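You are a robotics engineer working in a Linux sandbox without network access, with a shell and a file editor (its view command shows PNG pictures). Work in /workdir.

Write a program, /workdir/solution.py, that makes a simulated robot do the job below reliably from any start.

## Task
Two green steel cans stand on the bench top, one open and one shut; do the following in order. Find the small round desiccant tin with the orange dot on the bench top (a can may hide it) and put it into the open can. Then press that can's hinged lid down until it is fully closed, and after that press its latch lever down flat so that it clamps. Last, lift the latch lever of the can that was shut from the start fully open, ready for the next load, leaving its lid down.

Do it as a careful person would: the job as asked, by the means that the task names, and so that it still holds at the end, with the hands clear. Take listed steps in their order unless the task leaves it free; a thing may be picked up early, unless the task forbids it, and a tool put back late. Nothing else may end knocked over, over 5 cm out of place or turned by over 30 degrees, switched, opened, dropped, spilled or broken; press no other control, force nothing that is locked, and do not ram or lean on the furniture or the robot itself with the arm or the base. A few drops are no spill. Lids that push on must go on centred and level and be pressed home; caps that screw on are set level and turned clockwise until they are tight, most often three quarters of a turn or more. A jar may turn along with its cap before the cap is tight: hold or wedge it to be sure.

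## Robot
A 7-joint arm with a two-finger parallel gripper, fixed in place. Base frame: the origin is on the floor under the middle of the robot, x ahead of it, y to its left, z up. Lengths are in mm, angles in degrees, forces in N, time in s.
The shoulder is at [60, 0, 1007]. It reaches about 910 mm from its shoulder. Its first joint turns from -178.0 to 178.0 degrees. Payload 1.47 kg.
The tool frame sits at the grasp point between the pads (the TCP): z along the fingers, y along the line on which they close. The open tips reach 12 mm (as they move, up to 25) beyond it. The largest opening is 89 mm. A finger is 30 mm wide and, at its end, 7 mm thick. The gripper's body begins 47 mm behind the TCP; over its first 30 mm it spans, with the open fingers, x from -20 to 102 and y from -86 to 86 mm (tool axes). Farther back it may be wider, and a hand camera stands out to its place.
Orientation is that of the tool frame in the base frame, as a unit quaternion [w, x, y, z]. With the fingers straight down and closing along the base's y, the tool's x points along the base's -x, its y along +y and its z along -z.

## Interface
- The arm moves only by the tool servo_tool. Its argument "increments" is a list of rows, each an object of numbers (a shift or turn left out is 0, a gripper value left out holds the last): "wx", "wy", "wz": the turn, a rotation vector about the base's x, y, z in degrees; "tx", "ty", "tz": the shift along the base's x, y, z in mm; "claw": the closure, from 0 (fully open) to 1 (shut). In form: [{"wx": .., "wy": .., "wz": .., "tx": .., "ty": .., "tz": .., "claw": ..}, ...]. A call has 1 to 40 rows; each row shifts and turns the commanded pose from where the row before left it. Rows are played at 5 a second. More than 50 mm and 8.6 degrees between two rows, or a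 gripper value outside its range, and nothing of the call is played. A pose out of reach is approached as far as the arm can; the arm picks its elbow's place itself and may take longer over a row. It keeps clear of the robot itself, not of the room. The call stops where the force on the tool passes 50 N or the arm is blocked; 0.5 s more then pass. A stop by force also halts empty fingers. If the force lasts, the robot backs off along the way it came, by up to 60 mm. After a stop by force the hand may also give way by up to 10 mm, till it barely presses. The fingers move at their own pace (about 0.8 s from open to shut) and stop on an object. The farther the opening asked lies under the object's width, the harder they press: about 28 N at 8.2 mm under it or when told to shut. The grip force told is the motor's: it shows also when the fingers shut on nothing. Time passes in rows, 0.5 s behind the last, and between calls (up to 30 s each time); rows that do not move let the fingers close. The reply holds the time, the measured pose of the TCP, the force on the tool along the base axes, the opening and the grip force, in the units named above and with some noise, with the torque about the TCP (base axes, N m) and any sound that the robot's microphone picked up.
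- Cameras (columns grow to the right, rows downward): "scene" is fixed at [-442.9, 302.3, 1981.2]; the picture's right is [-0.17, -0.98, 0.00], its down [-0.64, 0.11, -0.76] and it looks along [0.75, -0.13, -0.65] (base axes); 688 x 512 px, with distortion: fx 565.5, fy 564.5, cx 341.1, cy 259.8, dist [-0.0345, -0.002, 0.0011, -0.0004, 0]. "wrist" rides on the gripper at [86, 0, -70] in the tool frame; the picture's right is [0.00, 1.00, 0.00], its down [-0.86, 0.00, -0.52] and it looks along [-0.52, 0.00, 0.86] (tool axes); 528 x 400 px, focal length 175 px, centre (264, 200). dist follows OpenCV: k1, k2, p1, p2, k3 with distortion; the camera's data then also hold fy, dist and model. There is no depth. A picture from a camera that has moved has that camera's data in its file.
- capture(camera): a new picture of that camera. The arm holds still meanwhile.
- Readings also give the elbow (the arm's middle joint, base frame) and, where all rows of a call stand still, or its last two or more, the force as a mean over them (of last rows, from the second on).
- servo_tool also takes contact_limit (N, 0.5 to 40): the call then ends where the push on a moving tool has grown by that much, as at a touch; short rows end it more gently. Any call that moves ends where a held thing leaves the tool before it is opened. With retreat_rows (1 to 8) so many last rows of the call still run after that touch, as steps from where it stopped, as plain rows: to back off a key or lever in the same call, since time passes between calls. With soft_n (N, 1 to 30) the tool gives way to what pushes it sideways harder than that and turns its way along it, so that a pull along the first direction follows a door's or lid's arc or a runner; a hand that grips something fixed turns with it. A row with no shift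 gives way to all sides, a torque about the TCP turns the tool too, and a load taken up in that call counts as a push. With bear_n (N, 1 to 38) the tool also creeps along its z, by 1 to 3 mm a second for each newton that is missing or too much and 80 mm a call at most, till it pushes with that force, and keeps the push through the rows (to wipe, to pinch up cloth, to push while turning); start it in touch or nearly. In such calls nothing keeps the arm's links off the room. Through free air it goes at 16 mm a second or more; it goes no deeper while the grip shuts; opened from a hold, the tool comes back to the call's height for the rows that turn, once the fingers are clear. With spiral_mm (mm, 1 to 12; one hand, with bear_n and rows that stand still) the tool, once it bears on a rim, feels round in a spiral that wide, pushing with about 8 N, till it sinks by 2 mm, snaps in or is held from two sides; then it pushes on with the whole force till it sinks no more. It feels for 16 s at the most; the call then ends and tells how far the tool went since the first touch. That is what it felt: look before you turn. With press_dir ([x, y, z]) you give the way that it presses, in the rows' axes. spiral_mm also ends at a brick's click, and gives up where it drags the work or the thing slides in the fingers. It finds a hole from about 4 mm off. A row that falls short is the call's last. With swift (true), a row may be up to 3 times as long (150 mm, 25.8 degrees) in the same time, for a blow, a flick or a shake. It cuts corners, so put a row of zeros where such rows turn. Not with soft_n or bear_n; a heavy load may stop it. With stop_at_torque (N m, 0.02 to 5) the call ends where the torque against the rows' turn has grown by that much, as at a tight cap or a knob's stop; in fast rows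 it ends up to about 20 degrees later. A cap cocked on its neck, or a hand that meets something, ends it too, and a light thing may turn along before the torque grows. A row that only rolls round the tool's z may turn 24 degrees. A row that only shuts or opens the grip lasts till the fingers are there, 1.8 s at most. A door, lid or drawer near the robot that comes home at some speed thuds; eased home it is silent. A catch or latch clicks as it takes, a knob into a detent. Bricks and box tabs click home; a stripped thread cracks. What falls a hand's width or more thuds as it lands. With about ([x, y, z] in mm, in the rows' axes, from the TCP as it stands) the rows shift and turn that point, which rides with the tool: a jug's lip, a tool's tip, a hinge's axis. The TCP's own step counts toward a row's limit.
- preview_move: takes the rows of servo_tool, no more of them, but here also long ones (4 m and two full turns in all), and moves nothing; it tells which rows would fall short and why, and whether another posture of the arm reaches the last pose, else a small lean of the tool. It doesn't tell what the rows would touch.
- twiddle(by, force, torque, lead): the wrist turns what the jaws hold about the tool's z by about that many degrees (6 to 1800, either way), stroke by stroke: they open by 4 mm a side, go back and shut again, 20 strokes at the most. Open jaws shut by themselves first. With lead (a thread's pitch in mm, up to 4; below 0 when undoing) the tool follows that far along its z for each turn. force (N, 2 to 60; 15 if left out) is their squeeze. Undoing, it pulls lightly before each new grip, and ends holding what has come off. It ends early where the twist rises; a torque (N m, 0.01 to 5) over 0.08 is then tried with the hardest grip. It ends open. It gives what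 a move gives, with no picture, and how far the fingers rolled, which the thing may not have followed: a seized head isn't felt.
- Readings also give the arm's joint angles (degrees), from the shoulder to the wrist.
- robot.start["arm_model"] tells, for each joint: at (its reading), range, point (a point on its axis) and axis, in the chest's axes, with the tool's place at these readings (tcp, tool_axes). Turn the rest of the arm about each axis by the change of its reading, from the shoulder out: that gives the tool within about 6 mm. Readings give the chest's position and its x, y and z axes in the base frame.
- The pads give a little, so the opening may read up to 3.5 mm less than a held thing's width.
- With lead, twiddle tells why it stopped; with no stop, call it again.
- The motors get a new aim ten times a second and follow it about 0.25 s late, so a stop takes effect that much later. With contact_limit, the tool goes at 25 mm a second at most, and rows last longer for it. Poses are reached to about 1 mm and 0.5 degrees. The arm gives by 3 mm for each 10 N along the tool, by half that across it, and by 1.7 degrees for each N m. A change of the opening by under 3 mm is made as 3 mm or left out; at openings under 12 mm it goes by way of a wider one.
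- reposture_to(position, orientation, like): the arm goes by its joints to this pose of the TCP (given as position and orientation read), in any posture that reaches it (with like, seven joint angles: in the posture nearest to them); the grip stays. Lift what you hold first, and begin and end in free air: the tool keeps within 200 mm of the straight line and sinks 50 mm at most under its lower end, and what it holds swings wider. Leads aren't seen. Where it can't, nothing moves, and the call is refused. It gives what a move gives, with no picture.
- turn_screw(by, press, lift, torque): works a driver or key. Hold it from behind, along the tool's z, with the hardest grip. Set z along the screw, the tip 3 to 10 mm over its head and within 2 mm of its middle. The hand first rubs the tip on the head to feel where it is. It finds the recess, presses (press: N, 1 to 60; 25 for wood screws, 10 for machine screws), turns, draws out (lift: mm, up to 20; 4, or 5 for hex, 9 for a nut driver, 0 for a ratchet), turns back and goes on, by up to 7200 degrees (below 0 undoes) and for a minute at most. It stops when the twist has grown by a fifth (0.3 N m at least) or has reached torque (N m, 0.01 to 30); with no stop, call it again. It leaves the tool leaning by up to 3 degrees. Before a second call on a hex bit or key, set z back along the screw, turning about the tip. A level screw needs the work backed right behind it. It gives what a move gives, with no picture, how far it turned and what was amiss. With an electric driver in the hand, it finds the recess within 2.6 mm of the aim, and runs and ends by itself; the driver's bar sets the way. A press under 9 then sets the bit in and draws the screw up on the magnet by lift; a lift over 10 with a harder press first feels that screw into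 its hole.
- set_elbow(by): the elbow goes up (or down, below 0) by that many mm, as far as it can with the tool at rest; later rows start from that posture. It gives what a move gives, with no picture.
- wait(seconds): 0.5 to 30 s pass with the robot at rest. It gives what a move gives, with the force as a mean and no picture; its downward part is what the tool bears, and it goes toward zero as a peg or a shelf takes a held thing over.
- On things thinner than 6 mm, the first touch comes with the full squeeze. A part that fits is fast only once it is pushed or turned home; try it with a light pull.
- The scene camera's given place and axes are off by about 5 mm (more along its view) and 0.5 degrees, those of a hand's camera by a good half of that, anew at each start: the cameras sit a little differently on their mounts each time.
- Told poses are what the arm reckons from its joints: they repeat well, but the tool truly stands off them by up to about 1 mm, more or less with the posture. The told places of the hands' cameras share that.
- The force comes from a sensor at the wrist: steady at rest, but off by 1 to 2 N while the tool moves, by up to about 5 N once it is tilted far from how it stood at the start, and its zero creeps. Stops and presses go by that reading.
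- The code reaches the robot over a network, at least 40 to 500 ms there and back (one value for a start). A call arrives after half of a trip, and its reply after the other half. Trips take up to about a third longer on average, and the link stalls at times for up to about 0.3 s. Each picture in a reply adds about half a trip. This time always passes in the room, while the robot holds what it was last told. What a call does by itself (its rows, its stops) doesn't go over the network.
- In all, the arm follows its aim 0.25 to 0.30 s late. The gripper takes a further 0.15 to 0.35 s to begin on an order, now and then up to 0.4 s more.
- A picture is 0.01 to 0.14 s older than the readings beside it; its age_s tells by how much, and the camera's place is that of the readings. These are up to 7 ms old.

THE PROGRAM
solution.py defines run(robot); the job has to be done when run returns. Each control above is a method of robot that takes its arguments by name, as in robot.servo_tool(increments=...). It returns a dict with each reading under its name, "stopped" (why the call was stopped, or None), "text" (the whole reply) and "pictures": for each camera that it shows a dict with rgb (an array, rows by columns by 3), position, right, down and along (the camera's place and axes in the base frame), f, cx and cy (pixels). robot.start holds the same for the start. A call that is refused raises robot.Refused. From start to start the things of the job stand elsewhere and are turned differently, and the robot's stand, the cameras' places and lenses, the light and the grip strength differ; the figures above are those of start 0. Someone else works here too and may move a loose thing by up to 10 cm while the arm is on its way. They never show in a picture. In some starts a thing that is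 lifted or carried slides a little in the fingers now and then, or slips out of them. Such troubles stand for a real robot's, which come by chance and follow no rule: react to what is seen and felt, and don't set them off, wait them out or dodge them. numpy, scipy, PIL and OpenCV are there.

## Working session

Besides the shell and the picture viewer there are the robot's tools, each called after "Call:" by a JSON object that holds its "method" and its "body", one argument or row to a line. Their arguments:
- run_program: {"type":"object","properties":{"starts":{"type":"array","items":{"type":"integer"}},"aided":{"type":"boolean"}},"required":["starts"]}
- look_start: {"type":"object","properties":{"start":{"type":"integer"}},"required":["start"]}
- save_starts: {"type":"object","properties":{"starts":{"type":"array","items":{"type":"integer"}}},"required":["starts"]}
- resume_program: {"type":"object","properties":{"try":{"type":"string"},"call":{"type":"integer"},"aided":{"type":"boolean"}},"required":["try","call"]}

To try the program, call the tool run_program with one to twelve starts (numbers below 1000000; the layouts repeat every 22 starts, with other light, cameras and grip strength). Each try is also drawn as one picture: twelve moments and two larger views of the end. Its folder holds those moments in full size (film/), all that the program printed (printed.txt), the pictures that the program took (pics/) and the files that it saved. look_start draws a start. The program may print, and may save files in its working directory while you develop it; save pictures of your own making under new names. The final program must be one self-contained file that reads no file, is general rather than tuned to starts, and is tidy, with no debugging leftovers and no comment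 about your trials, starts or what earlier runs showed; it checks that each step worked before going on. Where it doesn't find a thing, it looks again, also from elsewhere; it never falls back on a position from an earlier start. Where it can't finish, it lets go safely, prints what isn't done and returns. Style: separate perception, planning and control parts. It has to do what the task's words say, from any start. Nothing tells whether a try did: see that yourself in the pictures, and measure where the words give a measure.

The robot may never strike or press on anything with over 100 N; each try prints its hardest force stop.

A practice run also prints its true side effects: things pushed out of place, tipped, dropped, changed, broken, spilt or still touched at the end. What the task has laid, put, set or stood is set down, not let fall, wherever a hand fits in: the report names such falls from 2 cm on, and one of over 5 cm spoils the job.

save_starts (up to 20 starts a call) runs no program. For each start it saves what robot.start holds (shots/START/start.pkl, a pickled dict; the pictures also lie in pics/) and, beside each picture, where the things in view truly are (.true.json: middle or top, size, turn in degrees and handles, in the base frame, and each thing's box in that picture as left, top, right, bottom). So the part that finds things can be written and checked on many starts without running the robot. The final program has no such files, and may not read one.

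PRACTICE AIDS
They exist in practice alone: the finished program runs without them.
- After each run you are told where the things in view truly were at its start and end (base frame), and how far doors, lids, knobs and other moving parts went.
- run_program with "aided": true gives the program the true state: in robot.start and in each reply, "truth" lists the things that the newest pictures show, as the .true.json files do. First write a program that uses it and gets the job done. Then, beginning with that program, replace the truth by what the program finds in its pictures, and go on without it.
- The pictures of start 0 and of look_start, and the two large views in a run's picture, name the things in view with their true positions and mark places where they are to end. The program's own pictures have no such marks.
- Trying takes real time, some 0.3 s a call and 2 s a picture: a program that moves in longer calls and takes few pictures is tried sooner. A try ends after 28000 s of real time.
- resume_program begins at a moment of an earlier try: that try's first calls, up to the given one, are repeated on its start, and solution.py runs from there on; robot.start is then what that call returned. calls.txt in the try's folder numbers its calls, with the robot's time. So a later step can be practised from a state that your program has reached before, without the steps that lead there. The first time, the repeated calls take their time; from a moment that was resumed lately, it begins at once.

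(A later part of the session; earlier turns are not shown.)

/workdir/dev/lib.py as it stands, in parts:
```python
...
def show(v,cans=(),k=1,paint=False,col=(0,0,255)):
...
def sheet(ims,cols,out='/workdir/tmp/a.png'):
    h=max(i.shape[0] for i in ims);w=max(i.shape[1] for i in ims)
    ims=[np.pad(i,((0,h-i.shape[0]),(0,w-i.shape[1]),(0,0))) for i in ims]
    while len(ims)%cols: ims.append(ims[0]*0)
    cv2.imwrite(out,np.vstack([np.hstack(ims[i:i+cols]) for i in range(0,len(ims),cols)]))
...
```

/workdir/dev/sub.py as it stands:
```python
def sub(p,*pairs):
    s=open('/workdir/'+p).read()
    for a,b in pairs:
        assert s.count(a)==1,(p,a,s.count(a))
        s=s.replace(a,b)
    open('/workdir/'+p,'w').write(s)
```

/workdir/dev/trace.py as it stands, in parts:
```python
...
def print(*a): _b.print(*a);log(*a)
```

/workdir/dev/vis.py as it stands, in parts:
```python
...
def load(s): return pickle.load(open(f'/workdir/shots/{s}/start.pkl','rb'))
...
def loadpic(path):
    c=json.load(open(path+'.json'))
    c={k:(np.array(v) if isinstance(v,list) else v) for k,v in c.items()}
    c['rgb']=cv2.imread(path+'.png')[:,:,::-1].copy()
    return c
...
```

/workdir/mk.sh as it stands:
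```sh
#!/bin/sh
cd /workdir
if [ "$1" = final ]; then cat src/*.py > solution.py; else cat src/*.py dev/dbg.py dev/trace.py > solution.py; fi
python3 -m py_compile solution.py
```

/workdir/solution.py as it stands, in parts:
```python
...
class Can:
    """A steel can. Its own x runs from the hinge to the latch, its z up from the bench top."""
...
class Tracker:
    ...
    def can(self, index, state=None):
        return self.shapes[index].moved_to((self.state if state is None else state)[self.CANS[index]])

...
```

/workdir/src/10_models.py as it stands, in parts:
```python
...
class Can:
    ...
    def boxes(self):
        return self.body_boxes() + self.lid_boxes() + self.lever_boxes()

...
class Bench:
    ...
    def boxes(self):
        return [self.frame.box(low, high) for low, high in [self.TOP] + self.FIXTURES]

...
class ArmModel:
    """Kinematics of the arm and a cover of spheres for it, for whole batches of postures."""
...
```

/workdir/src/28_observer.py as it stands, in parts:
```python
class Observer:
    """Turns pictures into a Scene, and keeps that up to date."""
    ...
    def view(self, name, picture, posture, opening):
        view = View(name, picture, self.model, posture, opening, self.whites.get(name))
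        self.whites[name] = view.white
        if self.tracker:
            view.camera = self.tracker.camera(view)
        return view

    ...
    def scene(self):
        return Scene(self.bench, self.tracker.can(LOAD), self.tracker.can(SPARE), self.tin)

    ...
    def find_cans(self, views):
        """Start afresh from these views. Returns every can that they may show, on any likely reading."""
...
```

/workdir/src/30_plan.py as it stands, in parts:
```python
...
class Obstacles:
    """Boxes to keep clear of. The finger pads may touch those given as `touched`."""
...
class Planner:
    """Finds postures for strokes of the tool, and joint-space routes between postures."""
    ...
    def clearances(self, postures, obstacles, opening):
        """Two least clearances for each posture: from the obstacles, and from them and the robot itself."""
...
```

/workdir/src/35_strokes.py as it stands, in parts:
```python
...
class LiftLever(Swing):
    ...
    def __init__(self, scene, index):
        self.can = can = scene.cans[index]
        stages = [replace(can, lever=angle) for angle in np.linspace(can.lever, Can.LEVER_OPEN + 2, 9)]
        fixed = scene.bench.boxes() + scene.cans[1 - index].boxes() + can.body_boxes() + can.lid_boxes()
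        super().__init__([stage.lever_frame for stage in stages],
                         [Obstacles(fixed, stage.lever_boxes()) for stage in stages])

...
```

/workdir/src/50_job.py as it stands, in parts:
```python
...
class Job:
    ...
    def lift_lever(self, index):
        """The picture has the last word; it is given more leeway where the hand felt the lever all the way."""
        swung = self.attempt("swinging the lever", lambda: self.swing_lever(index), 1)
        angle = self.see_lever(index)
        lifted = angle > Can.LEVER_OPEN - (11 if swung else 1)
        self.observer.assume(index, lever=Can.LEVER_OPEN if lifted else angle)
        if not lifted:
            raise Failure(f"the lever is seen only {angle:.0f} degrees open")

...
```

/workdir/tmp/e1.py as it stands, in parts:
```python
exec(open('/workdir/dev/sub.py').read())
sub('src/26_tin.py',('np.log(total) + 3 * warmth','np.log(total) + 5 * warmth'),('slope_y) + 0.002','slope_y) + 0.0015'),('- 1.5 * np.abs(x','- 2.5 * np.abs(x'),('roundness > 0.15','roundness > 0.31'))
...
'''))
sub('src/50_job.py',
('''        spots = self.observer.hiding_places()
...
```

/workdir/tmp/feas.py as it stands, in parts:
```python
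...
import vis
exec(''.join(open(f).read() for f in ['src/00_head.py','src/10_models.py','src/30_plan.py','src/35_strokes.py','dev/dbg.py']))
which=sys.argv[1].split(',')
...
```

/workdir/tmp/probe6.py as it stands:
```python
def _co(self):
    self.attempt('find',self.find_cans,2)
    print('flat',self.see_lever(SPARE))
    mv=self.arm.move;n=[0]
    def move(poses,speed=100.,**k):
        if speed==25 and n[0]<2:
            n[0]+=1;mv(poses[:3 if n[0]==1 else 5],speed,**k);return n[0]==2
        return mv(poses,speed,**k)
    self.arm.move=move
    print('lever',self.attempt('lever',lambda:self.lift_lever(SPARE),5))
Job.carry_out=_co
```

Call:
{"method": "run_program", "body": {
  "starts": [18,8,2],
  "aided": true
}}

```text
start 18: the program ran to its end; ended at 103 s after 67 calls; force stops 0; side effects: none; picture: runs/035_start18/film.png
truly, at the start (base frame, mm): orange-dot desiccant tin middle [773.0, -21.0, 887.0], turned -115.0 degrees; waiting unmarked steel can top [440.0, 317.0, 883.0], turned -48.0 degrees; can lid middle [298.0, 190.0, 1209.0], turned to 103.0 degrees (shut 0.0, open 103.0); can latch middle [274.0, 169.0, 1401.0], turned to 70.0 degrees (shut 0.0, open 70.0); can latch middle [326.0, 467.0, 1022.0], turned to -0.0 degrees (shut 0.0, open 70.0); waiting unmarked steel can middle [443.0, 320.0, 971.0], turned -48.0 degrees
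truly, at the end (base frame, mm): orange-dot desiccant tin middle [773.0, -21.0, 887.0], turned -115.0 degrees; can lid middle [298.0, 190.0, 1209.0], turned to 103.0 degrees (shut 0.0, open 103.0); can latch middle [274.0, 169.0, 1401.0], turned to 70.0 degrees (shut 0.0, open 70.0); can latch middle [302.0, 444.0, 1044.0], turned to 56.3 degrees (shut 0.0, open 70.0); can lid middle [437.0, 579.0, 1066.0], turned to -0.0 degrees (shut 0.0, open 103.0); lot 2210 steel can middle [436.0, 577.0, 971.0], turned 135.0 degrees; waiting unmarked steel can middle [443.0, 320.0, 971.0], turned -48.0 degrees; bench scale tare button middle [206.0, 800.0, 944.0], slid to -0.0 (shut 0.0, open 2.0)
truly, parts that move: can lid turns from 0 (shut) to 103 (open) degrees: 103 at the start, 103 to 103 on the way, 103 at the end; can latch turns from 0 (shut) to 70 (open) degrees: 70 at the start, 70 to 70 on the way, 70 at the end; can latch turns from 0 (shut) to 70 (open) degrees: -0 at the start, -0 to 27.8 on the way, 27.8 at the end; can lid turns from 0 (shut) to 103 (open) degrees: 103 at the start, 103 to 103 on the way, 103 at the end; can lid turns from 0 (shut) to 103 (open) degrees: -0 at the start, -0 to -0 on the way, -0 at the end; bench scale tare button slides from 0 (shut) to 2 (open) mm: -0 at the start, -0 to -0 on the way, -0 at the end; can latch turns from 0 (shut) to 70 (open) degrees: 56.2 at the start, 56.1 to 56.3 on the way, 56.3 at the end; can lid turns from 0 (shut) to 103 (open) degrees: -0 at the start, -0 to -0 on the way, -0 at the end
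flat 2.0
While swinging the lever: the lever did not follow all the way
While lever: the lever is seen only 28 degrees open
lever True
refused 0

start 8: the program ran to its end; ended at 165 s after 97 calls; force stops 0; side effects: none; picture: runs/035_start8/film.png
truly, at the start (base frame, mm): orange-dot desiccant tin middle [598.0, -278.0, 887.0], turned -136.0 degrees; can lid middle [458.0, 132.0, 1209.0], turned to 103.0 degrees (shut 0.0, open 103.0); can latch middle [439.0, 156.0, 1401.0], turned to 70.0 degrees (shut 0.0, open 70.0); can latch middle [610.0, 450.0, 1022.0], turned to -0.0 degrees (shut 0.0, open 70.0); waiting unmarked steel can middle [578.0, -23.0, 971.0], turned -142.0 degrees
truly, at the end (base frame, mm): orange-dot desiccant tin middle [598.0, -278.0, 887.0], turned -136.0 degrees; can lid middle [458.0, 132.0, 1209.0], turned to 103.0 degrees (shut 0.0, open 103.0); can latch middle [439.0, 156.0, 1401.0], turned to 70.0 degrees (shut 0.0, open 70.0); can latch middle [573.0, 450.0, 1054.0], turned to 70.0 degrees (shut 0.0, open 70.0); can lid middle [768.0, 450.0, 1066.0], turned to -0.0 degrees (shut 0.0, open 103.0); lot 2210 steel can middle [765.0, 450.0, 971.0], turned 90.0 degrees
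truly, parts that move: can lid turns from 0 (shut) to 103 (open) degrees: 103 at the start, 103 to 103 on the way, 103 at the end; can latch turns from 0 (shut) to 70 (open) degrees: 70 at the start, 70 to 70 on the way, 70 at the end; can latch turns from 0 (shut) to 70 (open) degrees: -0 at the start, -0 to 70 on the way, 70 at the end; can lid turns from 0 (shut) to 103 (open) degrees: 103 at the start, 103 to 103 on the way, 103 at the end; can lid turns from 0 (shut) to 103 (open) degrees: -0 at the start, -0 to -0 on the way, -0 at the end; bench scale tare button slides from 0 (shut) to 2 (open) mm: -0 at the start, -0 to -0 on the way, -0 at the end
flat 2.0
While swinging the lever: the lever did not follow all the way
While lever: the lever is seen only 28 degrees open
While lever: the lever is seen only 56 degrees open
lever True
refused 0

start 2: the program ran to its end; ended at 126 s after 81 calls; force stops 0; side effects: none; picture: runs/035_start2/film.png
truly, at the start (base frame, mm): orange-dot desiccant tin middle [668.0, -12.0, 887.0], turned 76.0 degrees; can lid middle [562.0, -27.0, 1209.0], turned to 103.0 degrees (shut 0.0, open 103.0); can latch middle [583.0, -50.0, 1401.0], turned to 70.0 degrees (shut 0.0, open 70.0); can latch middle [220.0, 432.0, 1022.0], turned to -0.0 degrees (shut 0.0, open 70.0); waiting unmarked steel can middle [431.0, 118.0, 971.0], turned 42.0 degrees
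truly, at the end (base frame, mm): orange-dot desiccant tin middle [668.0, -12.0, 887.0], turned 76.0 degrees; can lid middle [562.0, -27.0, 1209.0], turned to 103.0 degrees (shut 0.0, open 103.0); can latch middle [583.0, -50.0, 1401.0], turned to 70.0 degrees (shut 0.0, open 70.0); can latch middle [193.0, 406.0, 1053.0], turned to 68.4 degrees (shut 0.0, open 70.0); can lid middle [331.0, 544.0, 1066.0], turned to -0.0 degrees (shut 0.0, open 103.0); lot 2210 steel can middle [329.0, 542.0, 971.0], turned 135.0 degrees; waiting unmarked steel can middle [431.0, 118.0, 971.0], turned 42.0 degrees
truly, parts that move: can lid turns from 0 (shut) to 103 (open) degrees: 103 at the start, 103 to 103 on the way, 103 at the end; can latch turns from 0 (shut) to 70 (open) degrees: 70 at the start, 70 to 70 on the way, 70 at the end; can latch turns from 0 (shut) to 70 (open) degrees: -0 at the start, -0 to 26.8 on the way, 26.6 at the end; can lid turns from 0 (shut) to 103 (open) degrees: 103 at the start, 103 to 103 on the way, 103 at the end; can lid turns from 0 (shut) to 103 (open) degrees: -0 at the start, -0 to -0 on the way, -0 at the end; bench scale tare button slides from 0 (shut) to 2 (open) mm: -0 at the start, -0 to -0 on the way, -0 at the end; can latch turns from 0 (shut) to 70 (open) degrees: 26.4 at the start, 26.4 to 69.8 on the way, 68.4 at the end
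flat 2.0
While swinging the lever: the lever did not follow all the way
While lever: the lever is seen only 28 degrees open
While lever: the lever is seen only 56 degrees open
lever True
refused 0
```

```bash
cd /workdir; grep -n "lever 1" runs/035_start*/trace.txt; cat > tmp/e.py <<'EOF'
exec(open('dev/sub.py').read())
sub('src/50_job.py',('(11 if swung else 1)','(7 if swung else 1)'))
sub('src/35_strokes.py',
('''        stages = [replace(can, lever=angle) for angle in np.linspace(can.lever, Can.LEVER_OPEN + 2, 9)]
''','''        beyond = 4 if can.lever > 10 else 2  # the angle of a lever that is partly open is less certain
        stages = [replace(can, lever=angle) for angle in np.linspace(can.lever, Can.LEVER_OPEN + beyond, 9)]
'''))
EOF
python3 tmp/e.py; ./mk.sh; cat tmp/probe6.py >> solution.py
```

```text
runs/035_start18/trace.txt:17:  lever 1 2.0
runs/035_start18/trace.txt:48:  lever 1 28.0
runs/035_start18/trace.txt:77:  lever 1 60.0
runs/035_start2/trace.txt:12:  lever 1 2.0
runs/035_start2/trace.txt:51:  lever 1 28.0
runs/035_start2/trace.txt:73:  lever 1 56.0
runs/035_start2/trace.txt:97:  lever 1 70.0
runs/035_start8/trace.txt:17:  lever 1 2.0
runs/035_start8/trace.txt:50:  lever 1 28.0
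runs/035_start8/trace.txt:79:  lever 1 56.0
runs/035_start8/trace.txt:110:  lever 1 70.0
```

Call:
{"method": "run_program", "body": {
  "starts": [18,2],
  "aided": true
}}

```text
start 18: the program ran to its end; ended at 141 s after 93 calls; force stops 0; side effects: none; picture: runs/036_start18/film.png
truly, at the start (base frame, mm): orange-dot desiccant tin middle [773.0, -21.0, 887.0], turned -115.0 degrees; waiting unmarked steel can top [440.0, 317.0, 883.0], turned -48.0 degrees; can lid middle [298.0, 190.0, 1209.0], turned to 103.0 degrees (shut 0.0, open 103.0); can latch middle [274.0, 169.0, 1401.0], turned to 70.0 degrees (shut 0.0, open 70.0); can latch middle [326.0, 467.0, 1022.0], turned to -0.0 degrees (shut 0.0, open 70.0); waiting unmarked steel can middle [443.0, 320.0, 971.0], turned -48.0 degrees
truly, at the end (base frame, mm): orange-dot desiccant tin middle [773.0, -21.0, 887.0], turned -115.0 degrees; can lid middle [298.0, 190.0, 1209.0], turned to 103.0 degrees (shut 0.0, open 103.0); can latch middle [274.0, 169.0, 1401.0], turned to 70.0 degrees (shut 0.0, open 70.0); can latch middle [300.0, 441.0, 1054.0], turned to 69.9 degrees (shut 0.0, open 70.0); can lid middle [437.0, 579.0, 1066.0], turned to -0.0 degrees (shut 0.0, open 103.0); lot 2210 steel can middle [435.0, 577.0, 971.0], turned 135.0 degrees; waiting unmarked steel can middle [443.0, 320.0, 971.0], turned -48.0 degrees; bench scale tare button middle [206.0, 800.0, 944.0], slid to -0.0 (shut 0.0, open 2.0)
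truly, parts that move: can lid turns from 0 (shut) to 103 (open) degrees: 103 at the start, 103 to 103 on the way, 103 at the end; can latch turns from 0 (shut) to 70 (open) degrees: 70 at the start, 70 to 70 on the way, 70 at the end; can latch turns from 0 (shut) to 70 (open) degrees: -0 at the start, -0 to 70 on the way, 69.9 at the end; can lid turns from 0 (shut) to 103 (open) degrees: 103 at the start, 103 to 103 on the way, 103 at the end; can lid turns from 0 (shut) to 103 (open) degrees: -0 at the start, -0 to 0.7 on the way, -0 at the end; bench scale tare button slides from 0 (shut) to 2 (open) mm: -0 at the start, -0 to -0 on the way, -0 at the end; can latch turns from 0 (shut) to 70 (open) degrees: 70 at the start, 70 to 70 on the way, 70 at the end; can latch turns from 0 (shut) to 70 (open) degrees: 70 at the start, 70 to 70 on the way, 70 at the end
flat 2.0
While swinging the lever: the lever did not follow all the way
While lever: the lever is seen only 28 degrees open
While lever: the lever is seen only 58 degrees open
lever True
refused 0

start 2: the program ran to its end; ended at 127 s after 78 calls; force stops 0; side effects: none; picture: runs/036_start2/film.png
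truly, at the start (base frame, mm): orange-dot desiccant tin middle [668.0, -12.0, 887.0], turned 76.0 degrees; can lid middle [562.0, -27.0, 1209.0], turned to 103.0 degrees (shut 0.0, open 103.0); can latch middle [583.0, -50.0, 1401.0], turned to 70.0 degrees (shut 0.0, open 70.0); can latch middle [220.0, 432.0, 1022.0], turned to -0.0 degrees (shut 0.0, open 70.0); waiting unmarked steel can middle [431.0, 118.0, 971.0], turned 42.0 degrees
truly, at the end (base frame, mm): orange-dot desiccant tin middle [668.0, -12.0, 887.0], turned 76.0 degrees; can lid middle [562.0, -27.0, 1209.0], turned to 103.0 degrees (shut 0.0, open 103.0); can latch middle [583.0, -50.0, 1401.0], turned to 70.0 degrees (shut 0.0, open 70.0); can latch middle [193.0, 406.0, 1054.0], turned to 70.0 degrees (shut 0.0, open 70.0); can lid middle [331.0, 543.0, 1066.0], turned to -0.0 degrees (shut 0.0, open 103.0); lot 2210 steel can middle [329.0, 542.0, 971.0], turned 135.0 degrees
truly, parts that move: can lid turns from 0 (shut) to 103 (open) degrees: 103 at the start, 103 to 103 on the way, 103 at the end; can latch turns from 0 (shut) to 70 (open) degrees: 70 at the start, 70 to 70 on the way, 70 at the end; can latch turns from 0 (shut) to 70 (open) degrees: -0 at the start, -0 to 27 on the way, 26.2 at the end; can lid turns from 0 (shut) to 103 (open) degrees: 103 at the start, 103 to 103 on the way, 103 at the end; can lid turns from 0 (shut) to 103 (open) degrees: -0 at the start, -0 to 0.1 on the way, -0 at the end; bench scale tare button slides from 0 (shut) to 2 (open) mm: -0 at the start, -0 to -0 on the way, -0 at the end; can latch turns from 0 (shut) to 70 (open) degrees: 25.8 at the start, 25.8 to 70 on the way, 70 at the end; can latch turns from 0 (shut) to 70 (open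) degrees: 54.7 at the start, 54.7 to 70 on the way, 70 at the end
flat 2.0
While swinging the lever: the lever did not follow all the way
While lever: the lever is seen only 26 degrees open
While lever: the lever is seen only 56 degrees open
lever True
refused 0
```

```bash
cd /workdir; ./mk.sh
```

```text
(no output)
```

Call:
{"method": "run_program", "body": {
  "starts": [165,166,167,168,169,170,171,172,173,174,175]
}}

```text
start 165: the program ran to its end; ended at 219 s after 112 calls; force stops 0; side effects: none; picture: runs/037_start165/film.png
truly, at the start (base frame, mm): orange-dot desiccant tin middle [667.0, -129.0, 887.0], turned 36.0 degrees; can lid middle [454.0, 93.0, 1209.0], turned to 103.0 degrees (shut 0.0, open 103.0); can latch middle [461.0, 62.0, 1401.0], turned to 70.0 degrees (shut 0.0, open 70.0); can latch middle [220.0, 502.0, 1022.0], turned to -0.0 degrees (shut 0.0, open 70.0); waiting unmarked steel can middle [409.0, 283.0, 971.0], turned 13.0 degrees
truly, at the end (base frame, mm): can lid middle [412.0, 279.0, 1066.0], turned to -0.0 degrees (shut 0.0, open 103.0); can latch middle [378.0, 433.0, 1022.0], turned to -0.0 degrees (shut 0.0, open 70.0); can latch middle [192.0, 479.0, 1054.0], turned to 69.9 degrees (shut 0.0, open 70.0); can lid middle [330.0, 615.0, 1066.0], turned to -0.0 degrees (shut 0.0, open 103.0); lot 2210 steel can middle [328.0, 613.0, 971.0], turned 135.0 degrees; waiting unmarked steel can middle [411.0, 282.0, 971.0], turned 13.0 degrees
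truly, parts that move: can lid turns from 0 (shut) to 103 (open) degrees: 103 at the start, 103 to 103 on the way, 103 at the end; can latch turns from 0 (shut) to 70 (open) degrees: 70 at the start, 70 to 70 on the way, 70 at the end; can latch turns from 0 (shut) to 70 (open) degrees: -0 at the start, -0 to -0 on the way, -0 at the end; can lid turns from 0 (shut) to 103 (open) degrees: 103 at the start, 6.5 to 103 on the way, 6.5 at the end; can lid turns from 0 (shut) to 103 (open) degrees: -0 at the start, -0 to -0 on the way, -0 at the end; right bench drawer slides from 0 (shut) to 360 (open) mm: 0 at the start, 0 to 0 on the way, 0 at the end; can latch turns from 0 (shut) to 70 (open) degrees: 68.8 at the start, 68.8 to 68.8 on the way, 68.8 at the end; can lid turns from 0 (shut) to 103 (open) degrees: -0 at the start, -0 to -0 on the way, -0 at the end
While putting the tin into the open can: the fingers missed the tin
The job is done.
refused 0

start 166: the program ran to its end; ended at 313 s after 141 calls; force stops 0; side effects: none; picture: runs/037_start166/film.png
truly, at the start (base frame, mm): orange-dot desiccant tin middle [842.0, 32.0, 887.0], turned 40.0 degrees; can lid middle [608.0, 88.0, 1209.0], turned to 103.0 degrees (shut 0.0, open 103.0); can latch middle [635.0, 71.0, 1401.0], turned to 70.0 degrees (shut 0.0, open 70.0); can latch middle [255.0, 467.0, 1022.0], turned to -0.0 degrees (shut 0.0, open 70.0); waiting unmarked steel can middle [442.0, 191.0, 971.0], turned 58.0 degrees
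truly, at the end (base frame, mm): can lid middle [445.0, 190.0, 1066.0], turned to -0.0 degrees (shut 0.0, open 103.0); can latch middle [311.0, 273.0, 1022.0], turned to -0.0 degrees (shut 0.0, open 70.0); can latch middle [229.0, 440.0, 1054.0], turned to 70.0 degrees (shut 0.0, open 70.0); can lid middle [366.0, 578.0, 1066.0], turned to -0.0 degrees (shut 0.0, open 103.0); lot 2210 steel can middle [364.0, 576.0, 971.0], turned 135.0 degrees; waiting unmarked steel can middle [442.0, 191.0, 971.0], turned 58.0 degrees
truly, parts that move: can lid turns from 0 (shut) to 103 (open) degrees: 103 at the start, -0 to 103 on the way, -0 at the end; can latch turns from 0 (shut) to 70 (open) degrees: 70 at the start, 70 to 70 on the way, 70 at the end; can latch turns from 0 (shut) to 70 (open) degrees: -0 at the start, -0 to 70 on the way, 70 at the end; can lid turns from 0 (shut) to 103 (open) degrees: 103 at the start, -0 to 103 on the way, -0 at the end; can lid turns from 0 (shut) to 103 (open) degrees: -0 at the start, -0 to -0 on the way, -0 at the end; bench scale tare button slides from 0 (shut) to 2 (open) mm: -0 at the start, -0 to -0 on the way, -0 at the end; right bench drawer slides from 0 (shut) to 360 (open) mm: 0 at the start, 0 to 0 on the way, 0 at the end; can latch turns from 0 (shut) to 70 (open) degrees: 69.3 at the start, 69.3 to 69.3 on the way, 69.3 at the end
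While putting the tin into the open can: the arm was stopped on its way: the held thing left the tool; the commanded pose is now the measured one
While putting the tin into the open can: the tin could not be lifted
While putting the tin into the open can: the arm was stopped on its way: the held thing left the tool; the commanded pose is now the measured one
The job is done.
refused 0

start 167: the program ran to its end; ended at 189 s after 94 calls; force stops 0; side effects: none; picture: runs/037_start167/film.png
truly, at the start (base frame, mm): orange-dot desiccant tin middle [727.0, -16.0, 887.0], turned -131.0 degrees; can lid middle [437.0, 380.0, 1209.0], turned to 103.0 degrees (shut 0.0, open 103.0); can latch middle [422.0, 408.0, 1401.0], turned to 70.0 degrees (shut 0.0, open 70.0); can latch middle [255.0, 467.0, 1022.0], turned to -0.0 degrees (shut 0.0, open 70.0); waiting unmarked steel can middle [524.0, 205.0, 971.0], turned -153.0 degrees
truly, at the end (base frame, mm): can lid middle [523.0, 208.0, 1066.0], turned to -0.0 degrees (shut 0.0, open 103.0); can latch middle [593.0, 67.0, 1022.0], turned to -0.0 degrees (shut 0.0, open 70.0); can latch middle [229.0, 440.0, 1053.0], turned to 69.6 degrees (shut 0.0, open 70.0); can lid middle [367.0, 578.0, 1066.0], turned to -0.0 degrees (shut 0.0, open 103.0); lot 2210 steel can middle [365.0, 576.0, 971.0], turned 135.0 degrees
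truly, parts that move: can lid turns from 0 (shut) to 103 (open) degrees: 103 at the start, -0 to 103 on the way, -0 at the end; can latch turns from 0 (shut) to 70 (open) degrees: 70 at the start, 70 to 70 on the way, 70 at the end; can latch turns from 0 (shut) to 70 (open) degrees: -0 at the start, -0 to 70 on the way, 69.6 at the end; can lid turns from 0 (shut) to 103 (open) degrees: 103 at the start, -0 to 103 on the way, -0 at the end; can lid turns from 0 (shut) to 103 (open) degrees: -0 at the start, -0 to 0.3 on the way, -0 at the end; right bench drawer slides from 0 (shut) to 360 (open) mm: 0 at the start, 0 to 0 on the way, 0 at the end; can latch turns from 0 (shut) to 70 (open) degrees: 68.7 at the start, 68.7 to 68.7 on the way, 68.7 at the end; can latch turns from 0 (shut) to 70 (open) degrees: 48.9 at the start, -0 to 48.9 on the way, -0 at the end
The job is done.
refused 0

start 168: the program ran to its end; ended at 191 s after 93 calls; force stops 0; side effects: none; picture: runs/037_start168/film.png
truly, at the start (base frame, mm): orange-dot desiccant tin middle [629.0, -66.0, 887.0], turned 66.0 degrees; waiting unmarked steel can top [370.0, 233.0, 883.0], turned 160.0 degrees; can lid middle [434.0, 412.0, 1209.0], turned to 103.0 degrees (shut 0.0, open 103.0); can latch middle [445.0, 442.0, 1401.0], turned to 70.0 degrees (shut 0.0, open 70.0); can latch middle [184.0, 467.0, 1022.0], turned to -0.0 degrees (shut 0.0, open 70.0); waiting unmarked steel can middle [368.0, 228.0, 971.0], turned 160.0 degrees
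truly, at the end (base frame, mm): can lid middle [369.0, 231.0, 1066.0], turned to -0.0 degrees (shut 0.0, open 103.0); can latch middle [316.0, 83.0, 1022.0], turned to -0.0 degrees (shut 0.0, open 70.0); can latch middle [158.0, 441.0, 1054.0], turned to 70.0 degrees (shut 0.0, open 70.0); can lid middle [296.0, 579.0, 1066.0], turned to -0.0 degrees (shut 0.0, open 103.0); lot 2210 steel can middle [294.0, 577.0, 971.0], turned 135.0 degrees; waiting unmarked steel can middle [368.0, 228.0, 971.0], turned 160.0 degrees
truly, parts that move: can lid turns from 0 (shut) to 103 (open) degrees: 103 at the start, -0 to 103 on the way, -0 at the end; can latch turns from 0 (shut) to 70 (open) degrees: 70 at the start, 70 to 70 on the way, 70 at the end; can latch turns from 0 (shut) to 70 (open) degrees: -0 at the start, -0 to 70 on the way, 70 at the end; can lid turns from 0 (shut) to 103 (open) degrees: 103 at the start, -0 to 103 on the way, -0 at the end; can lid turns from 0 (shut) to 103 (open) degrees: -0 at the start, -0 to 0.5 on the way, -0 at the end; right bench drawer slides from 0 (shut) to 360 (open) mm: 0 at the start, 0 to 0 on the way, 0 at the end; can latch turns from 0 (shut) to 70 (open) degrees: 70 at the start, 70 to 70 on the way, 70 at the end; can latch turns from 0 (shut) to 70 (open) degrees: 69 at the start, 69 to 69 on the way, 69 at the end
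The job is done.
refused 0

start 169: the program ran to its end; ended at 194 s after 98 calls; force stops 0; side effects: none; picture: runs/037_start169/film.png
truly, at the start (base frame, mm): orange-dot desiccant tin middle [808.0, -44.0, 887.0], turned 105.0 degrees; can lid middle [550.0, 153.0, 1209.0], turned to 103.0 degrees (shut 0.0, open 103.0); can latch middle [578.0, 139.0, 1401.0], turned to 70.0 degrees (shut 0.0, open 70.0); can latch middle [184.0, 467.0, 1022.0], turned to -0.0 degrees (shut 0.0, open 70.0); waiting unmarked steel can middle [376.0, 240.0, 971.0], turned 63.0 degrees
truly, at the end (base frame, mm): can lid middle [378.0, 239.0, 1066.0], turned to -0.0 degrees (shut 0.0, open 103.0); can latch middle [237.0, 310.0, 1022.0], turned to -0.0 degrees (shut 0.0, open 70.0); can latch middle [158.0, 441.0, 1054.0], turned to 69.9 degrees (shut 0.0, open 70.0); can lid middle [296.0, 579.0, 1066.0], turned to -0.0 degrees (shut 0.0, open 103.0); lot 2210 steel can middle [294.0, 577.0, 971.0], turned 135.0 degrees; waiting unmarked steel can middle [376.0, 240.0, 971.0], turned 63.0 degrees
truly, parts that move: can lid turns from 0 (shut) to 103 (open) degrees: 103 at the start, -0 to 103 on the way, -0 at the end; can latch turns from 0 (shut) to 70 (open) degrees: 70 at the start, 70 to 70 on the way, 70 at the end; can latch turns from 0 (shut) to 70 (open) degrees: -0 at the start, -0 to 70 on the way, 69.9 at the end; can lid turns from 0 (shut) to 103 (open) degrees: 103 at the start, -0 to 103 on the way, -0 at the end; can lid turns from 0 (shut) to 103 (open) degrees: -0 at the start, -0 to 0.4 on the way, -0 at the end; emergency stop slides from 0 (shut) to 8 (open) mm: 0 at the start, 0 to 0 on the way, 0 at the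 end; can latch turns from 0 (shut) to 70 (open) degrees: 70 at the start, 47 to 70 on the way, 47 at the end; right bench drawer slides from 0 (shut) to 360 (open) mm: 0 at the start, 0 to 0 on the way, 0 at the end
The job is done.
refused 2

start 170: the program ran to its end; ended at 210 s after 104 calls; force stops 0; side effects: none; picture: runs/037_start170/film.png
truly, at the start (base frame, mm): orange-dot desiccant tin middle [704.0, -74.0, 887.0], turned 116.0 degrees; can lid middle [600.0, -75.0, 1209.0], turned to 103.0 degrees (shut 0.0, open 103.0); can latch middle [604.0, -106.0, 1401.0], turned to 70.0 degrees (shut 0.0, open 70.0); can latch middle [255.0, 467.0, 1022.0], turned to -0.0 degrees (shut 0.0, open 70.0); waiting unmarked steel can middle [579.0, 119.0, 971.0], turned 6.0 degrees
truly, at the end (base frame, mm): can lid middle [579.0, 116.0, 1066.0], turned to -0.0 degrees (shut 0.0, open 103.0); can latch middle [562.0, 273.0, 1022.0], turned to -0.0 degrees (shut 0.0, open 70.0); can latch middle [228.0, 440.0, 1054.0], turned to 69.9 degrees (shut 0.0, open 70.0); can lid middle [366.0, 578.0, 1066.0], turned to -0.0 degrees (shut 0.0, open 103.0); lot 2210 steel can middle [364.0, 576.0, 971.0], turned 135.0 degrees
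truly, parts that move: can lid turns from 0 (shut) to 103 (open) degrees: 103 at the start, -0 to 103 on the way, -0 at the end; can latch turns from 0 (shut) to 70 (open) degrees: 70 at the start, 70 to 70 on the way, 70 at the end; can latch turns from 0 (shut) to 70 (open) degrees: -0 at the start, -0 to 70 on the way, 69.9 at the end; can lid turns from 0 (shut) to 103 (open) degrees: 103 at the start, -0 to 103 on the way, -0 at the end; can lid turns from 0 (shut) to 103 (open) degrees: -0 at the start, -0 to -0 on the way, -0 at the end; bench scale tare button slides from 0 (shut) to 2 (open) mm: -0 at the start, -0 to -0 on the way, -0 at the end; can latch turns from 0 (shut) to 70 (open) degrees: 69.2 at the start, 69.2 to 69.2 on the way, 69.2 at the end; right bench drawer slides from 0 (shut) to 360 (open) mm: 0 at the start, 0 to 0 on the way, 0 at the end
While putting the tin into the open can: the fingers missed the tin
The job is done.
refused 0

start 171: the program ran to its end; ended at 183 s after 97 calls; force stops 0; side effects: none; picture: runs/037_start171/film.png
truly, at the start (base frame, mm): orange-dot desiccant tin middle [687.0, 117.0, 887.0], turned -163.0 degrees; waiting unmarked steel can top [464.0, 206.0, 883.0], turned -176.0 degrees; can lid middle [452.0, 397.0, 1209.0], turned to 103.0 degrees (shut 0.0, open 103.0); can latch middle [450.0, 428.0, 1401.0], turned to 70.0 degrees (shut 0.0, open 70.0); can latch middle [220.0, 502.0, 1022.0], turned to -0.0 degrees (shut 0.0, open 70.0); waiting unmarked steel can middle [464.0, 202.0, 971.0], turned -176.0 degrees
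truly, at the end (base frame, mm): can lid middle [464.0, 205.0, 1066.0], turned to -0.0 degrees (shut 0.0, open 103.0); can latch middle [474.0, 47.0, 1022.0], turned to -0.0 degrees (shut 0.0, open 70.0); can latch middle [193.0, 478.0, 1054.0], turned to 70.0 degrees (shut 0.0, open 70.0); can lid middle [331.0, 615.0, 1066.0], turned to -0.0 degrees (shut 0.0, open 103.0); lot 2210 steel can middle [329.0, 613.0, 971.0], turned 135.0 degrees; waiting unmarked steel can middle [464.0, 202.0, 971.0], turned -176.0 degrees
truly, parts that move: can lid turns from 0 (shut) to 103 (open) degrees: 103 at the start, -0 to 103 on the way, -0 at the end; can latch turns from 0 (shut) to 70 (open) degrees: 70 at the start, 70 to 70 on the way, 70 at the end; can latch turns from 0 (shut) to 70 (open) degrees: -0 at the start, -0 to -0 on the way, -0 at the end; can lid turns from 0 (shut) to 103 (open) degrees: 103 at the start, -0 to 103 on the way, -0 at the end; can lid turns from 0 (shut) to 103 (open) degrees: -0 at the start, -0 to 0.6 on the way, 0.5 at the end; right bench drawer slides from 0 (shut) to 360 (open) mm: 0 at the start, 0 to 0 on the way, 0 at the end; can latch turns from 0 (shut) to 70 (open) degrees: 70 at the start, 45.9 to 70 on the way, 45.9 at the end; can latch turns from 0 (shut) to 70 (open) degrees: 69.2 at the start, 69.2 to 69.2 on the way, 69.2 at the end
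The job is done.
refused 1

start 172: the program ran to its end; ended at 250 s after 137 calls; force stops 0; side effects: none; picture: runs/037_start172/film.png
truly, at the start (base frame, mm): orange-dot desiccant tin middle [773.0, -21.0, 887.0], turned -115.0 degrees; waiting unmarked steel can top [440.0, 317.0, 883.0], turned -48.0 degrees; can lid middle [298.0, 190.0, 1209.0], turned to 103.0 degrees (shut 0.0, open 103.0); can latch middle [274.0, 169.0, 1401.0], turned to 70.0 degrees (shut 0.0, open 70.0); can latch middle [326.0, 467.0, 1022.0], turned to -0.0 degrees (shut 0.0, open 70.0); waiting unmarked steel can middle [443.0, 320.0, 971.0], turned -48.0 degrees
truly, at the end (base frame, mm): can lid middle [442.0, 317.0, 1066.0], turned to -0.0 degrees (shut 0.0, open 103.0); can latch middle [560.0, 421.0, 1022.0], turned to -0.0 degrees (shut 0.0, open 70.0); can latch middle [300.0, 440.0, 1054.0], turned to 69.8 degrees (shut 0.0, open 70.0); can lid middle [437.0, 578.0, 1066.0], turned to -0.0 degrees (shut 0.0, open 103.0); waiting unmarked steel can middle [444.0, 319.0, 971.0], turned -49.0 degrees; lot 2210 steel can middle [435.0, 576.0, 971.0], turned 135.0 degrees
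truly, parts that move: can lid turns from 0 (shut) to 103 (open) degrees: 103 at the start, -0 to 103 on the way, -0 at the end; can latch turns from 0 (shut) to 70 (open) degrees: 70 at the start, 70 to 70 on the way, 70 at the end; can latch turns from 0 (shut) to 70 (open) degrees: -0 at the start, -0 to 70 on the way, 69.8 at the end; can lid turns from 0 (shut) to 103 (open) degrees: 103 at the start, -0 to 103 on the way, -0 at the end; can lid turns from 0 (shut) to 103 (open) degrees: -0 at the start, -0 to -0 on the way, -0 at the end; right bench drawer slides from 0 (shut) to 360 (open) mm: 0 at the start, 0 to 0 on the way, 0 at the end; can latch turns from 0 (shut) to 70 (open) degrees: 67.8 at the start, 67.8 to 67.8 on the way, 67.8 at the end; can latch turns from 0 (shut) to 70 (open) degrees: 44.5 at the start, -0 to 44.5 on the way, -0 at the end
The job is done.
refused 0

start 173: the program ran to its end; ended at 177 s after 98 calls; force stops 0; side effects: none; picture: runs/037_start173/film.png
truly, at the start (base frame, mm): orange-dot desiccant tin middle [832.0, -124.0, 887.0], turned -57.0 degrees; can lid middle [570.0, 40.0, 1209.0], turned to 103.0 degrees (shut 0.0, open 103.0); can latch middle [575.0, 9.0, 1401.0], turned to 70.0 degrees (shut 0.0, open 70.0); can latch middle [290.0, 502.0, 1022.0], turned to -0.0 degrees (shut 0.0, open 70.0); waiting unmarked steel can middle [533.0, 231.0, 971.0], turned 11.0 degrees
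truly, at the end (base frame, mm): can lid middle [532.0, 229.0, 1066.0], turned to -0.0 degrees (shut 0.0, open 103.0); can latch middle [501.0, 384.0, 1022.0], turned to -0.0 degrees (shut 0.0, open 70.0); can latch middle [264.0, 477.0, 1054.0], turned to 70.0 degrees (shut 0.0, open 70.0); can lid middle [402.0, 614.0, 1066.0], turned to -0.0 degrees (shut 0.0, open 103.0); lot 2210 steel can middle [400.0, 612.0, 971.0], turned 135.0 degrees
truly, parts that move: can lid turns from 0 (shut) to 103 (open) degrees: 103 at the start, -0 to 103 on the way, -0 at the end; can latch turns from 0 (shut) to 70 (open) degrees: 70 at the start, 70 to 70 on the way, 70 at the end; can latch turns from 0 (shut) to 70 (open) degrees: -0 at the start, -0 to 70 on the way, 70 at the end; can lid turns from 0 (shut) to 103 (open) degrees: 103 at the start, -0 to 103 on the way, -0 at the end; can lid turns from 0 (shut) to 103 (open) degrees: -0 at the start, -0 to 0.1 on the way, -0 at the end; right bench drawer slides from 0 (shut) to 360 (open) mm: 0 at the start, 0 to 0 on the way, 0 at the end; can latch turns from 0 (shut) to 70 (open) degrees: 68.2 at the start, 68.2 to 68.2 on the way, 68.2 at the end; can latch turns from 0 (shut) to 70 (open) degrees: 50.2 at the start, -0 to 50.2 on the way, -0 at the end
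The job is done.
refused 0

start 174: the program ran to its end; ended at 0 s after 0 calls; force stops 0; side effects: none; picture: runs/037_start174/film.png
truly, at the start (base frame, mm): orange-dot desiccant tin middle [699.0, -141.0, 887.0], turned -68.0 degrees; can lid middle [342.0, 279.0, 1209.0], turned to 103.0 degrees (shut 0.0, open 103.0); can latch middle [315.0, 296.0, 1401.0], turned to 70.0 degrees (shut 0.0, open 70.0); can latch middle [326.0, 396.0, 1022.0], turned to -0.0 degrees (shut 0.0, open 70.0); waiting unmarked steel can middle [505.0, 172.0, 971.0], turned -123.0 degrees
truly, at the end (base frame, mm): orange-dot desiccant tin middle [699.0, -141.0, 887.0], turned -68.0 degrees; can lid middle [342.0, 279.0, 1209.0], turned to 103.0 degrees (shut 0.0, open 103.0); can latch middle [315.0, 296.0, 1401.0], turned to 70.0 degrees (shut 0.0, open 70.0); can latch middle [326.0, 396.0, 1022.0], turned to -0.0 degrees (shut 0.0, open 70.0); waiting unmarked steel can middle [505.0, 172.0, 971.0], turned -123.0 degrees
truly, parts that move: can lid turns from 0 (shut) to 103 (open) degrees: 103 at the start, 103 to 103 on the way, 103 at the end; can latch turns from 0 (shut) to 70 (open) degrees: 70 at the start, 70 to 70 on the way, 70 at the end; can latch turns from 0 (shut) to 70 (open) degrees: -0 at the start, -0 to -0 on the way, -0 at the end
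While finding the two cans: no way was found for the arm
While finding the two cans: no way was found for the arm
While finding the two cans: no way was found for the arm
While finding the two cans: no way was found for the arm
While finding the two cans: no way was found for the arm
While finding the two cans: no way was found for the arm
Not done: finding the two cans; making sure that a can is open; putting the tin into the open can; closing that can's lid; clamping its latch; lifting the other can's latch lever
refused 0

start 175: the program ran to its end; ended at 190 s after 99 calls; force stops 0; side effects: none; picture: runs/037_start175/film.png
truly, at the start (base frame, mm): orange-dot desiccant tin middle [587.0, -18.0, 887.0], turned -7.0 degrees; can lid middle [595.0, 105.0, 1209.0], turned to 103.0 degrees (shut 0.0, open 103.0); can latch middle [621.0, 87.0, 1401.0], turned to 70.0 degrees (shut 0.0, open 70.0); can latch middle [255.0, 467.0, 1022.0], turned to -0.0 degrees (shut 0.0, open 70.0); waiting unmarked steel can middle [435.0, 216.0, 971.0], turned 55.0 degrees
truly, at the end (base frame, mm): can lid middle [437.0, 214.0, 1066.0], turned to -0.0 degrees (shut 0.0, open 103.0); can latch middle [307.0, 304.0, 1022.0], turned to -0.0 degrees (shut 0.0, open 70.0); can latch middle [228.0, 441.0, 1054.0], turned to 70.0 degrees (shut 0.0, open 70.0); can lid middle [366.0, 578.0, 1066.0], turned to -0.0 degrees (shut 0.0, open 103.0); lot 2210 steel can middle [364.0, 577.0, 971.0], turned 135.0 degrees; waiting unmarked steel can middle [435.0, 216.0, 971.0], turned 55.0 degrees; bench scale tare button middle [135.0, 800.0, 944.0], slid to -0.0 (shut 0.0, open 2.0)
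truly, parts that move: can lid turns from 0 (shut) to 103 (open) degrees: 103 at the start, -0 to 103 on the way, -0 at the end; can latch turns from 0 (shut) to 70 (open) degrees: 70 at the start, 70 to 70 on the way, 70 at the end; can latch turns from 0 (shut) to 70 (open) degrees: -0 at the start, -0 to 70 on the way, 70 at the end; can lid turns from 0 (shut) to 103 (open) degrees: 103 at the start, -0 to 103 on the way, -0 at the end; can lid turns from 0 (shut) to 103 (open) degrees: -0 at the start, -0 to -0 on the way, -0 at the end; bench scale tare button slides from 0 (shut) to 2 (open) mm: -0 at the start, -0 to -0 on the way, -0 at the end; right bench drawer slides from 0 (shut) to 360 (open) mm: 0 at the start, 0 to 0 on the way, 0 at the end; can latch turns from 0 (shut) to 70 (open) degrees: 70 at the start, 70 to 70 on the way, 70 at the end
The job is done.
refused 0
```

```bash
cd /workdir; head -12 runs/037_start174/trace.txt | cut -c1-200; cat src/22_cans.py; cat > tmp/t9.py <<'EOF'
exec(open('dev/lib.py').read())
def first(run):
    R,st=pickle.load(open(f'/workdir/runs/{run}/rec.pkl','rb'))
    st['pictures']={n:vis.loadpic(sorted(glob.glob(f'/workdir/runs/{run}/pics/*_{n}.png'))[0][:-4]) for n in('wrist','scene')}
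    m=ArmModel(st);o=Observer(m);q=np.array(st['joint angles'])
    return m,o,q,[o.view(n,st['pictures'][n],q,st['opening']) for n in('wrist','scene')]
if __name__=='__main__':
    m,o,q,V=first('037_start174');P=Planner(m)
    pos=o.find_cans(V)
    for c in pos: print(c,P.clearances(q,Obstacles(c.boxes()),89))
    print(o.scene.cans,P.clearances(q,Obstacles(o.scene.boxes()),89),q)
    sheet([show(v,o.scene.cans,1.4) for v in V]+[show(v,pos,1.4) for v in V],2)
EOF
python3 tmp/t9.py
```

```text
  find_cans 0.5s 6 [409.2 365.9 -68.3] lid 103 +-5.7 [492.6 138.9 168.2] lid 0 +-4.9 cam [-0.8 -0.3  1.4]
  plans 0 1.9s None
While finding the two cans: no way was found for the arm
  find_cans 0.5s 8 [449.4 509.7  49.3] lid 103 +-16.2 [505.4 178.8 -33.4] lid 0 +-5.3 cam [-0.1  0.4 -0.9]
  plans 0 0.3s None
While finding the two cans: no way was found for the arm
  find_cans 0.6s 8 [459.6 516.9  51.2] lid 103 +-4.9 [504.4 181.6 145.9] lid 0 +-4.5 cam [1.5 0.8 0.7]
  plans 0 0.3s None
While finding the two cans: no way was found for the arm
  find_cans 0.6s 8 [445.6 518.1  46.3] lid 103 +-7.4 [506.7 179.8 -33.6] lid 0 +-5.2 cam [ 0.6  0.9 -0.4]
  plans 0 0.4s None
While finding the two cans: no way was found for the arm
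class CanSearch:
    """Finds cans roughly, by how well their outlines cover the green paint in some views."""
    REGION = BASE.box((0, -750, BENCH_TOP), (1050, 950, BENCH_TOP + 560))

    def __init__(self, views):
        self.views, self.bundles, paint, dark = views, [], [], []
        self.random = np.random.default_rng(0)
        for view in views:
            step, weight = (9, 0.5) if view.name == "wrist" else (view.focal[0] / 65, 1.0)
            pixels = view.grid(step).reshape(-1, 2)
            rays = view.rays(pixels)
            keep = view.shows(pixels) & np.isfinite(first_hits(view.camera.origin, rays, [self.REGION]))
            self.bundles.append((view.camera.origin, rays[keep].astype(np.float32)))
            for values, image in ((paint, view.paint), (dark, view.darkness)):
                values.append(weight * sample(cv2.GaussianBlur(image, (0, 0), step / 4), pixels[keep]))
        self.paint, self.dark = np.concatenate(paint), np.concatenate(dark)

    def _hits(self, boxes, places):
        """Which rays meet the boxes of a can at the origin, when it is put at each of the places."""
        turns = Rotation.from_rotvec(np.radians(places[:, 2:]) * UP).as_matrix()
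        spin = turns[:1] if np.ptp(places[:, 2]) == 0 else turns
        parts = []
        for origin, rays in self.bundles:
            local = np.einsum("ni,nij->nj", origin - places * [1, 1, 0], turns)
            hit = np.zeros((len(places), len(rays)), bool)
            for box in boxes:
                start = ((local - box.centre) @ box.axes).astype(np.float32)[:, None]
                hit |= np.isfinite(entry_depths(start, rays @ (spin @ box.axes).astype(np.float32), box.half))
            parts.append(hit)
        return np.hstack(parts)

    def _cover(self, can, places):
        """The rays that meet the body, and those that meet only the lid, whose inside is black."""
        model = can.moved_to((0, 0, 0))
        block = model.frame.box((-Can.HALF_LENGTH, -Can.HALF_WIDTH, 0), (Can.HALF_LENGTH, Can.HALF_WIDTH, 186))
        body = self._hits([block], places)
        lid = self._hits(model.lid_boxes()[:1] + model.lever_boxes()[:1], places) if can.lid else np.zeros_like(body)
        return body, lid & ~body

    def unexplained(self, can):
        """The rays that pass a can."""
        if can is None:
            return np.ones(len(self.paint), bool)
        body, lid = self._cover(can, can.place[None])
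        return ~(body | lid)[0]

    def scores(self, can, places, beside=None):
        """How much is explained by the can at each of the places, over what the can `beside` explains."""
        body, lid = self._cover(can, np.atleast_2d(places))
        left = self.unexplained(beside)
        return body @ (self.paint * left) + lid @ (self.dark * left)

    def polish(self, can, beside, spread=16.0):
        """Move a can to the best place nearby."""
        place = can.place
        for scale in spread * 0.65 ** np.arange(5):
            places = np.vstack([place, place + self.random.normal(size=(30, 3)) * [scale, scale, scale / 2.5]])
            place = places[np.argmax(self.scores(can, places, beside))]
        return can.moved_to(place)

    def best_place(self, can, beside, low=(100, -650), high=(950, 850), yaws=range(0, 180, 15)):
        """The best place within a region for a can of this shape, or None if no paint is seen there."""
        spots = np.stack(np.meshgrid(*(np.arange(a, b, 25.0) for a, b in zip(low, high))), -1).reshape(-1, 2)
        if beside is not None:
            spots = spots[np.linalg.norm(spots - beside.place[:2], axis=1) > 2 * Can.HALF_WIDTH]
        column = np.stack([np.c_[spots, np.full(len(spots), BENCH_TOP + z)] for z in (40, 90, 140)])
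        votes = []
        for view in self.views:
            pixels = view.project(column)
            shown = view.shows(pixels)
            votes.append((sample(view.paint, pixels) * shown).sum(0) / np.maximum(shown.sum(0), 1))
        spots = spots[(np.min(votes, 0) > -0.6) & (np.max(votes, 0) > 0.1)]
        if not len(spots):
            return None
        grids = [np.c_[spots, np.full(len(spots), yaw)] for yaw in yaws]
        scores = np.concatenate([self.scores(can, places, beside) for places in grids])
        return self.polish(can.moved_to(np.vstack(grids)[np.argmax(scores)]), beside) if scores.max() > 10 else None

    def pairs(self, earlier):
        """Readings of the views as (score, can, shut can or None); the `earlier` pairs compete as well."""
        first = self.best_place(Can(0, 0, 0), None)
        if first is None:
            return []
        second = self.best_place(Can(0, 0, 0), first)
        readings = [(first, second)] + earlier
        for body, other in ((first, second), (second, first)):
            if body is not None:
                opened = replace(body, lid=Can.LID_OPEN, lever=Can.LEVER_OPEN)
                for yaw in (body.yaw, body.yaw + 180):
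                    found = self.best_place(opened, other, body.place[:2] - 100, body.place[:2] + 101,
                                            yaw + np.arange(-45, 46, 15))
                    readings += [(found, other)] if found else []
        ranked = []
        for can, shut in readings:
            shut = shut and self.polish(shut, can)
            can = self.polish(can, shut, 8.0)
            score = self.scores(can, can.place, shut)[0] + (self.scores(shut, shut.place)[0] if shut else 0)
            ranked.append((float(score), can, shut))
        return ranked


Can(x=414.59669897182226, y=360.1068154734675, yaw=-73.60981804702838, lid=103.0, lever=70.0) [[210.1 210.1]]
Can(x=492.157143709744, y=139.47040657806176, yaw=-4.431840755741803, lid=0.0, lever=0.0) [[150. 150.]]
Can(x=502.1035235301337, y=183.80256442052112, yaw=-31.937275061929597, lid=103.0, lever=70.0) [[124.3 124.3]]
Can(x=412.0484220877822, y=361.14222869887243, yaw=106.41499383546153, lid=0.0, lever=0.0) [[203.6 203.6]]
Can(x=415.2353034289875, y=528.3646316909368, yaw=82.02460233013409, lid=103.0, lever=70.0) [[215.1 215.1]]
Can(x=490.9768149592983, y=141.02006747859363, yaw=-5.300739765216463, lid=0.0, lever=0.0) [[150.3 150.3]]
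(Can(x=409.22724045211845, y=365.87915210284064, yaw=-68.25629771377805, lid=103.0, lever=70.0), Can(x=492.55220452049736, y=138.9158316319367, yaw=168.22123660646332, lid=0.0, lever=0.0)) [[-16.3 -16.3]] [  77.7  -45.9  -31.9   98.1  -26.   120.3 -139.5]
```

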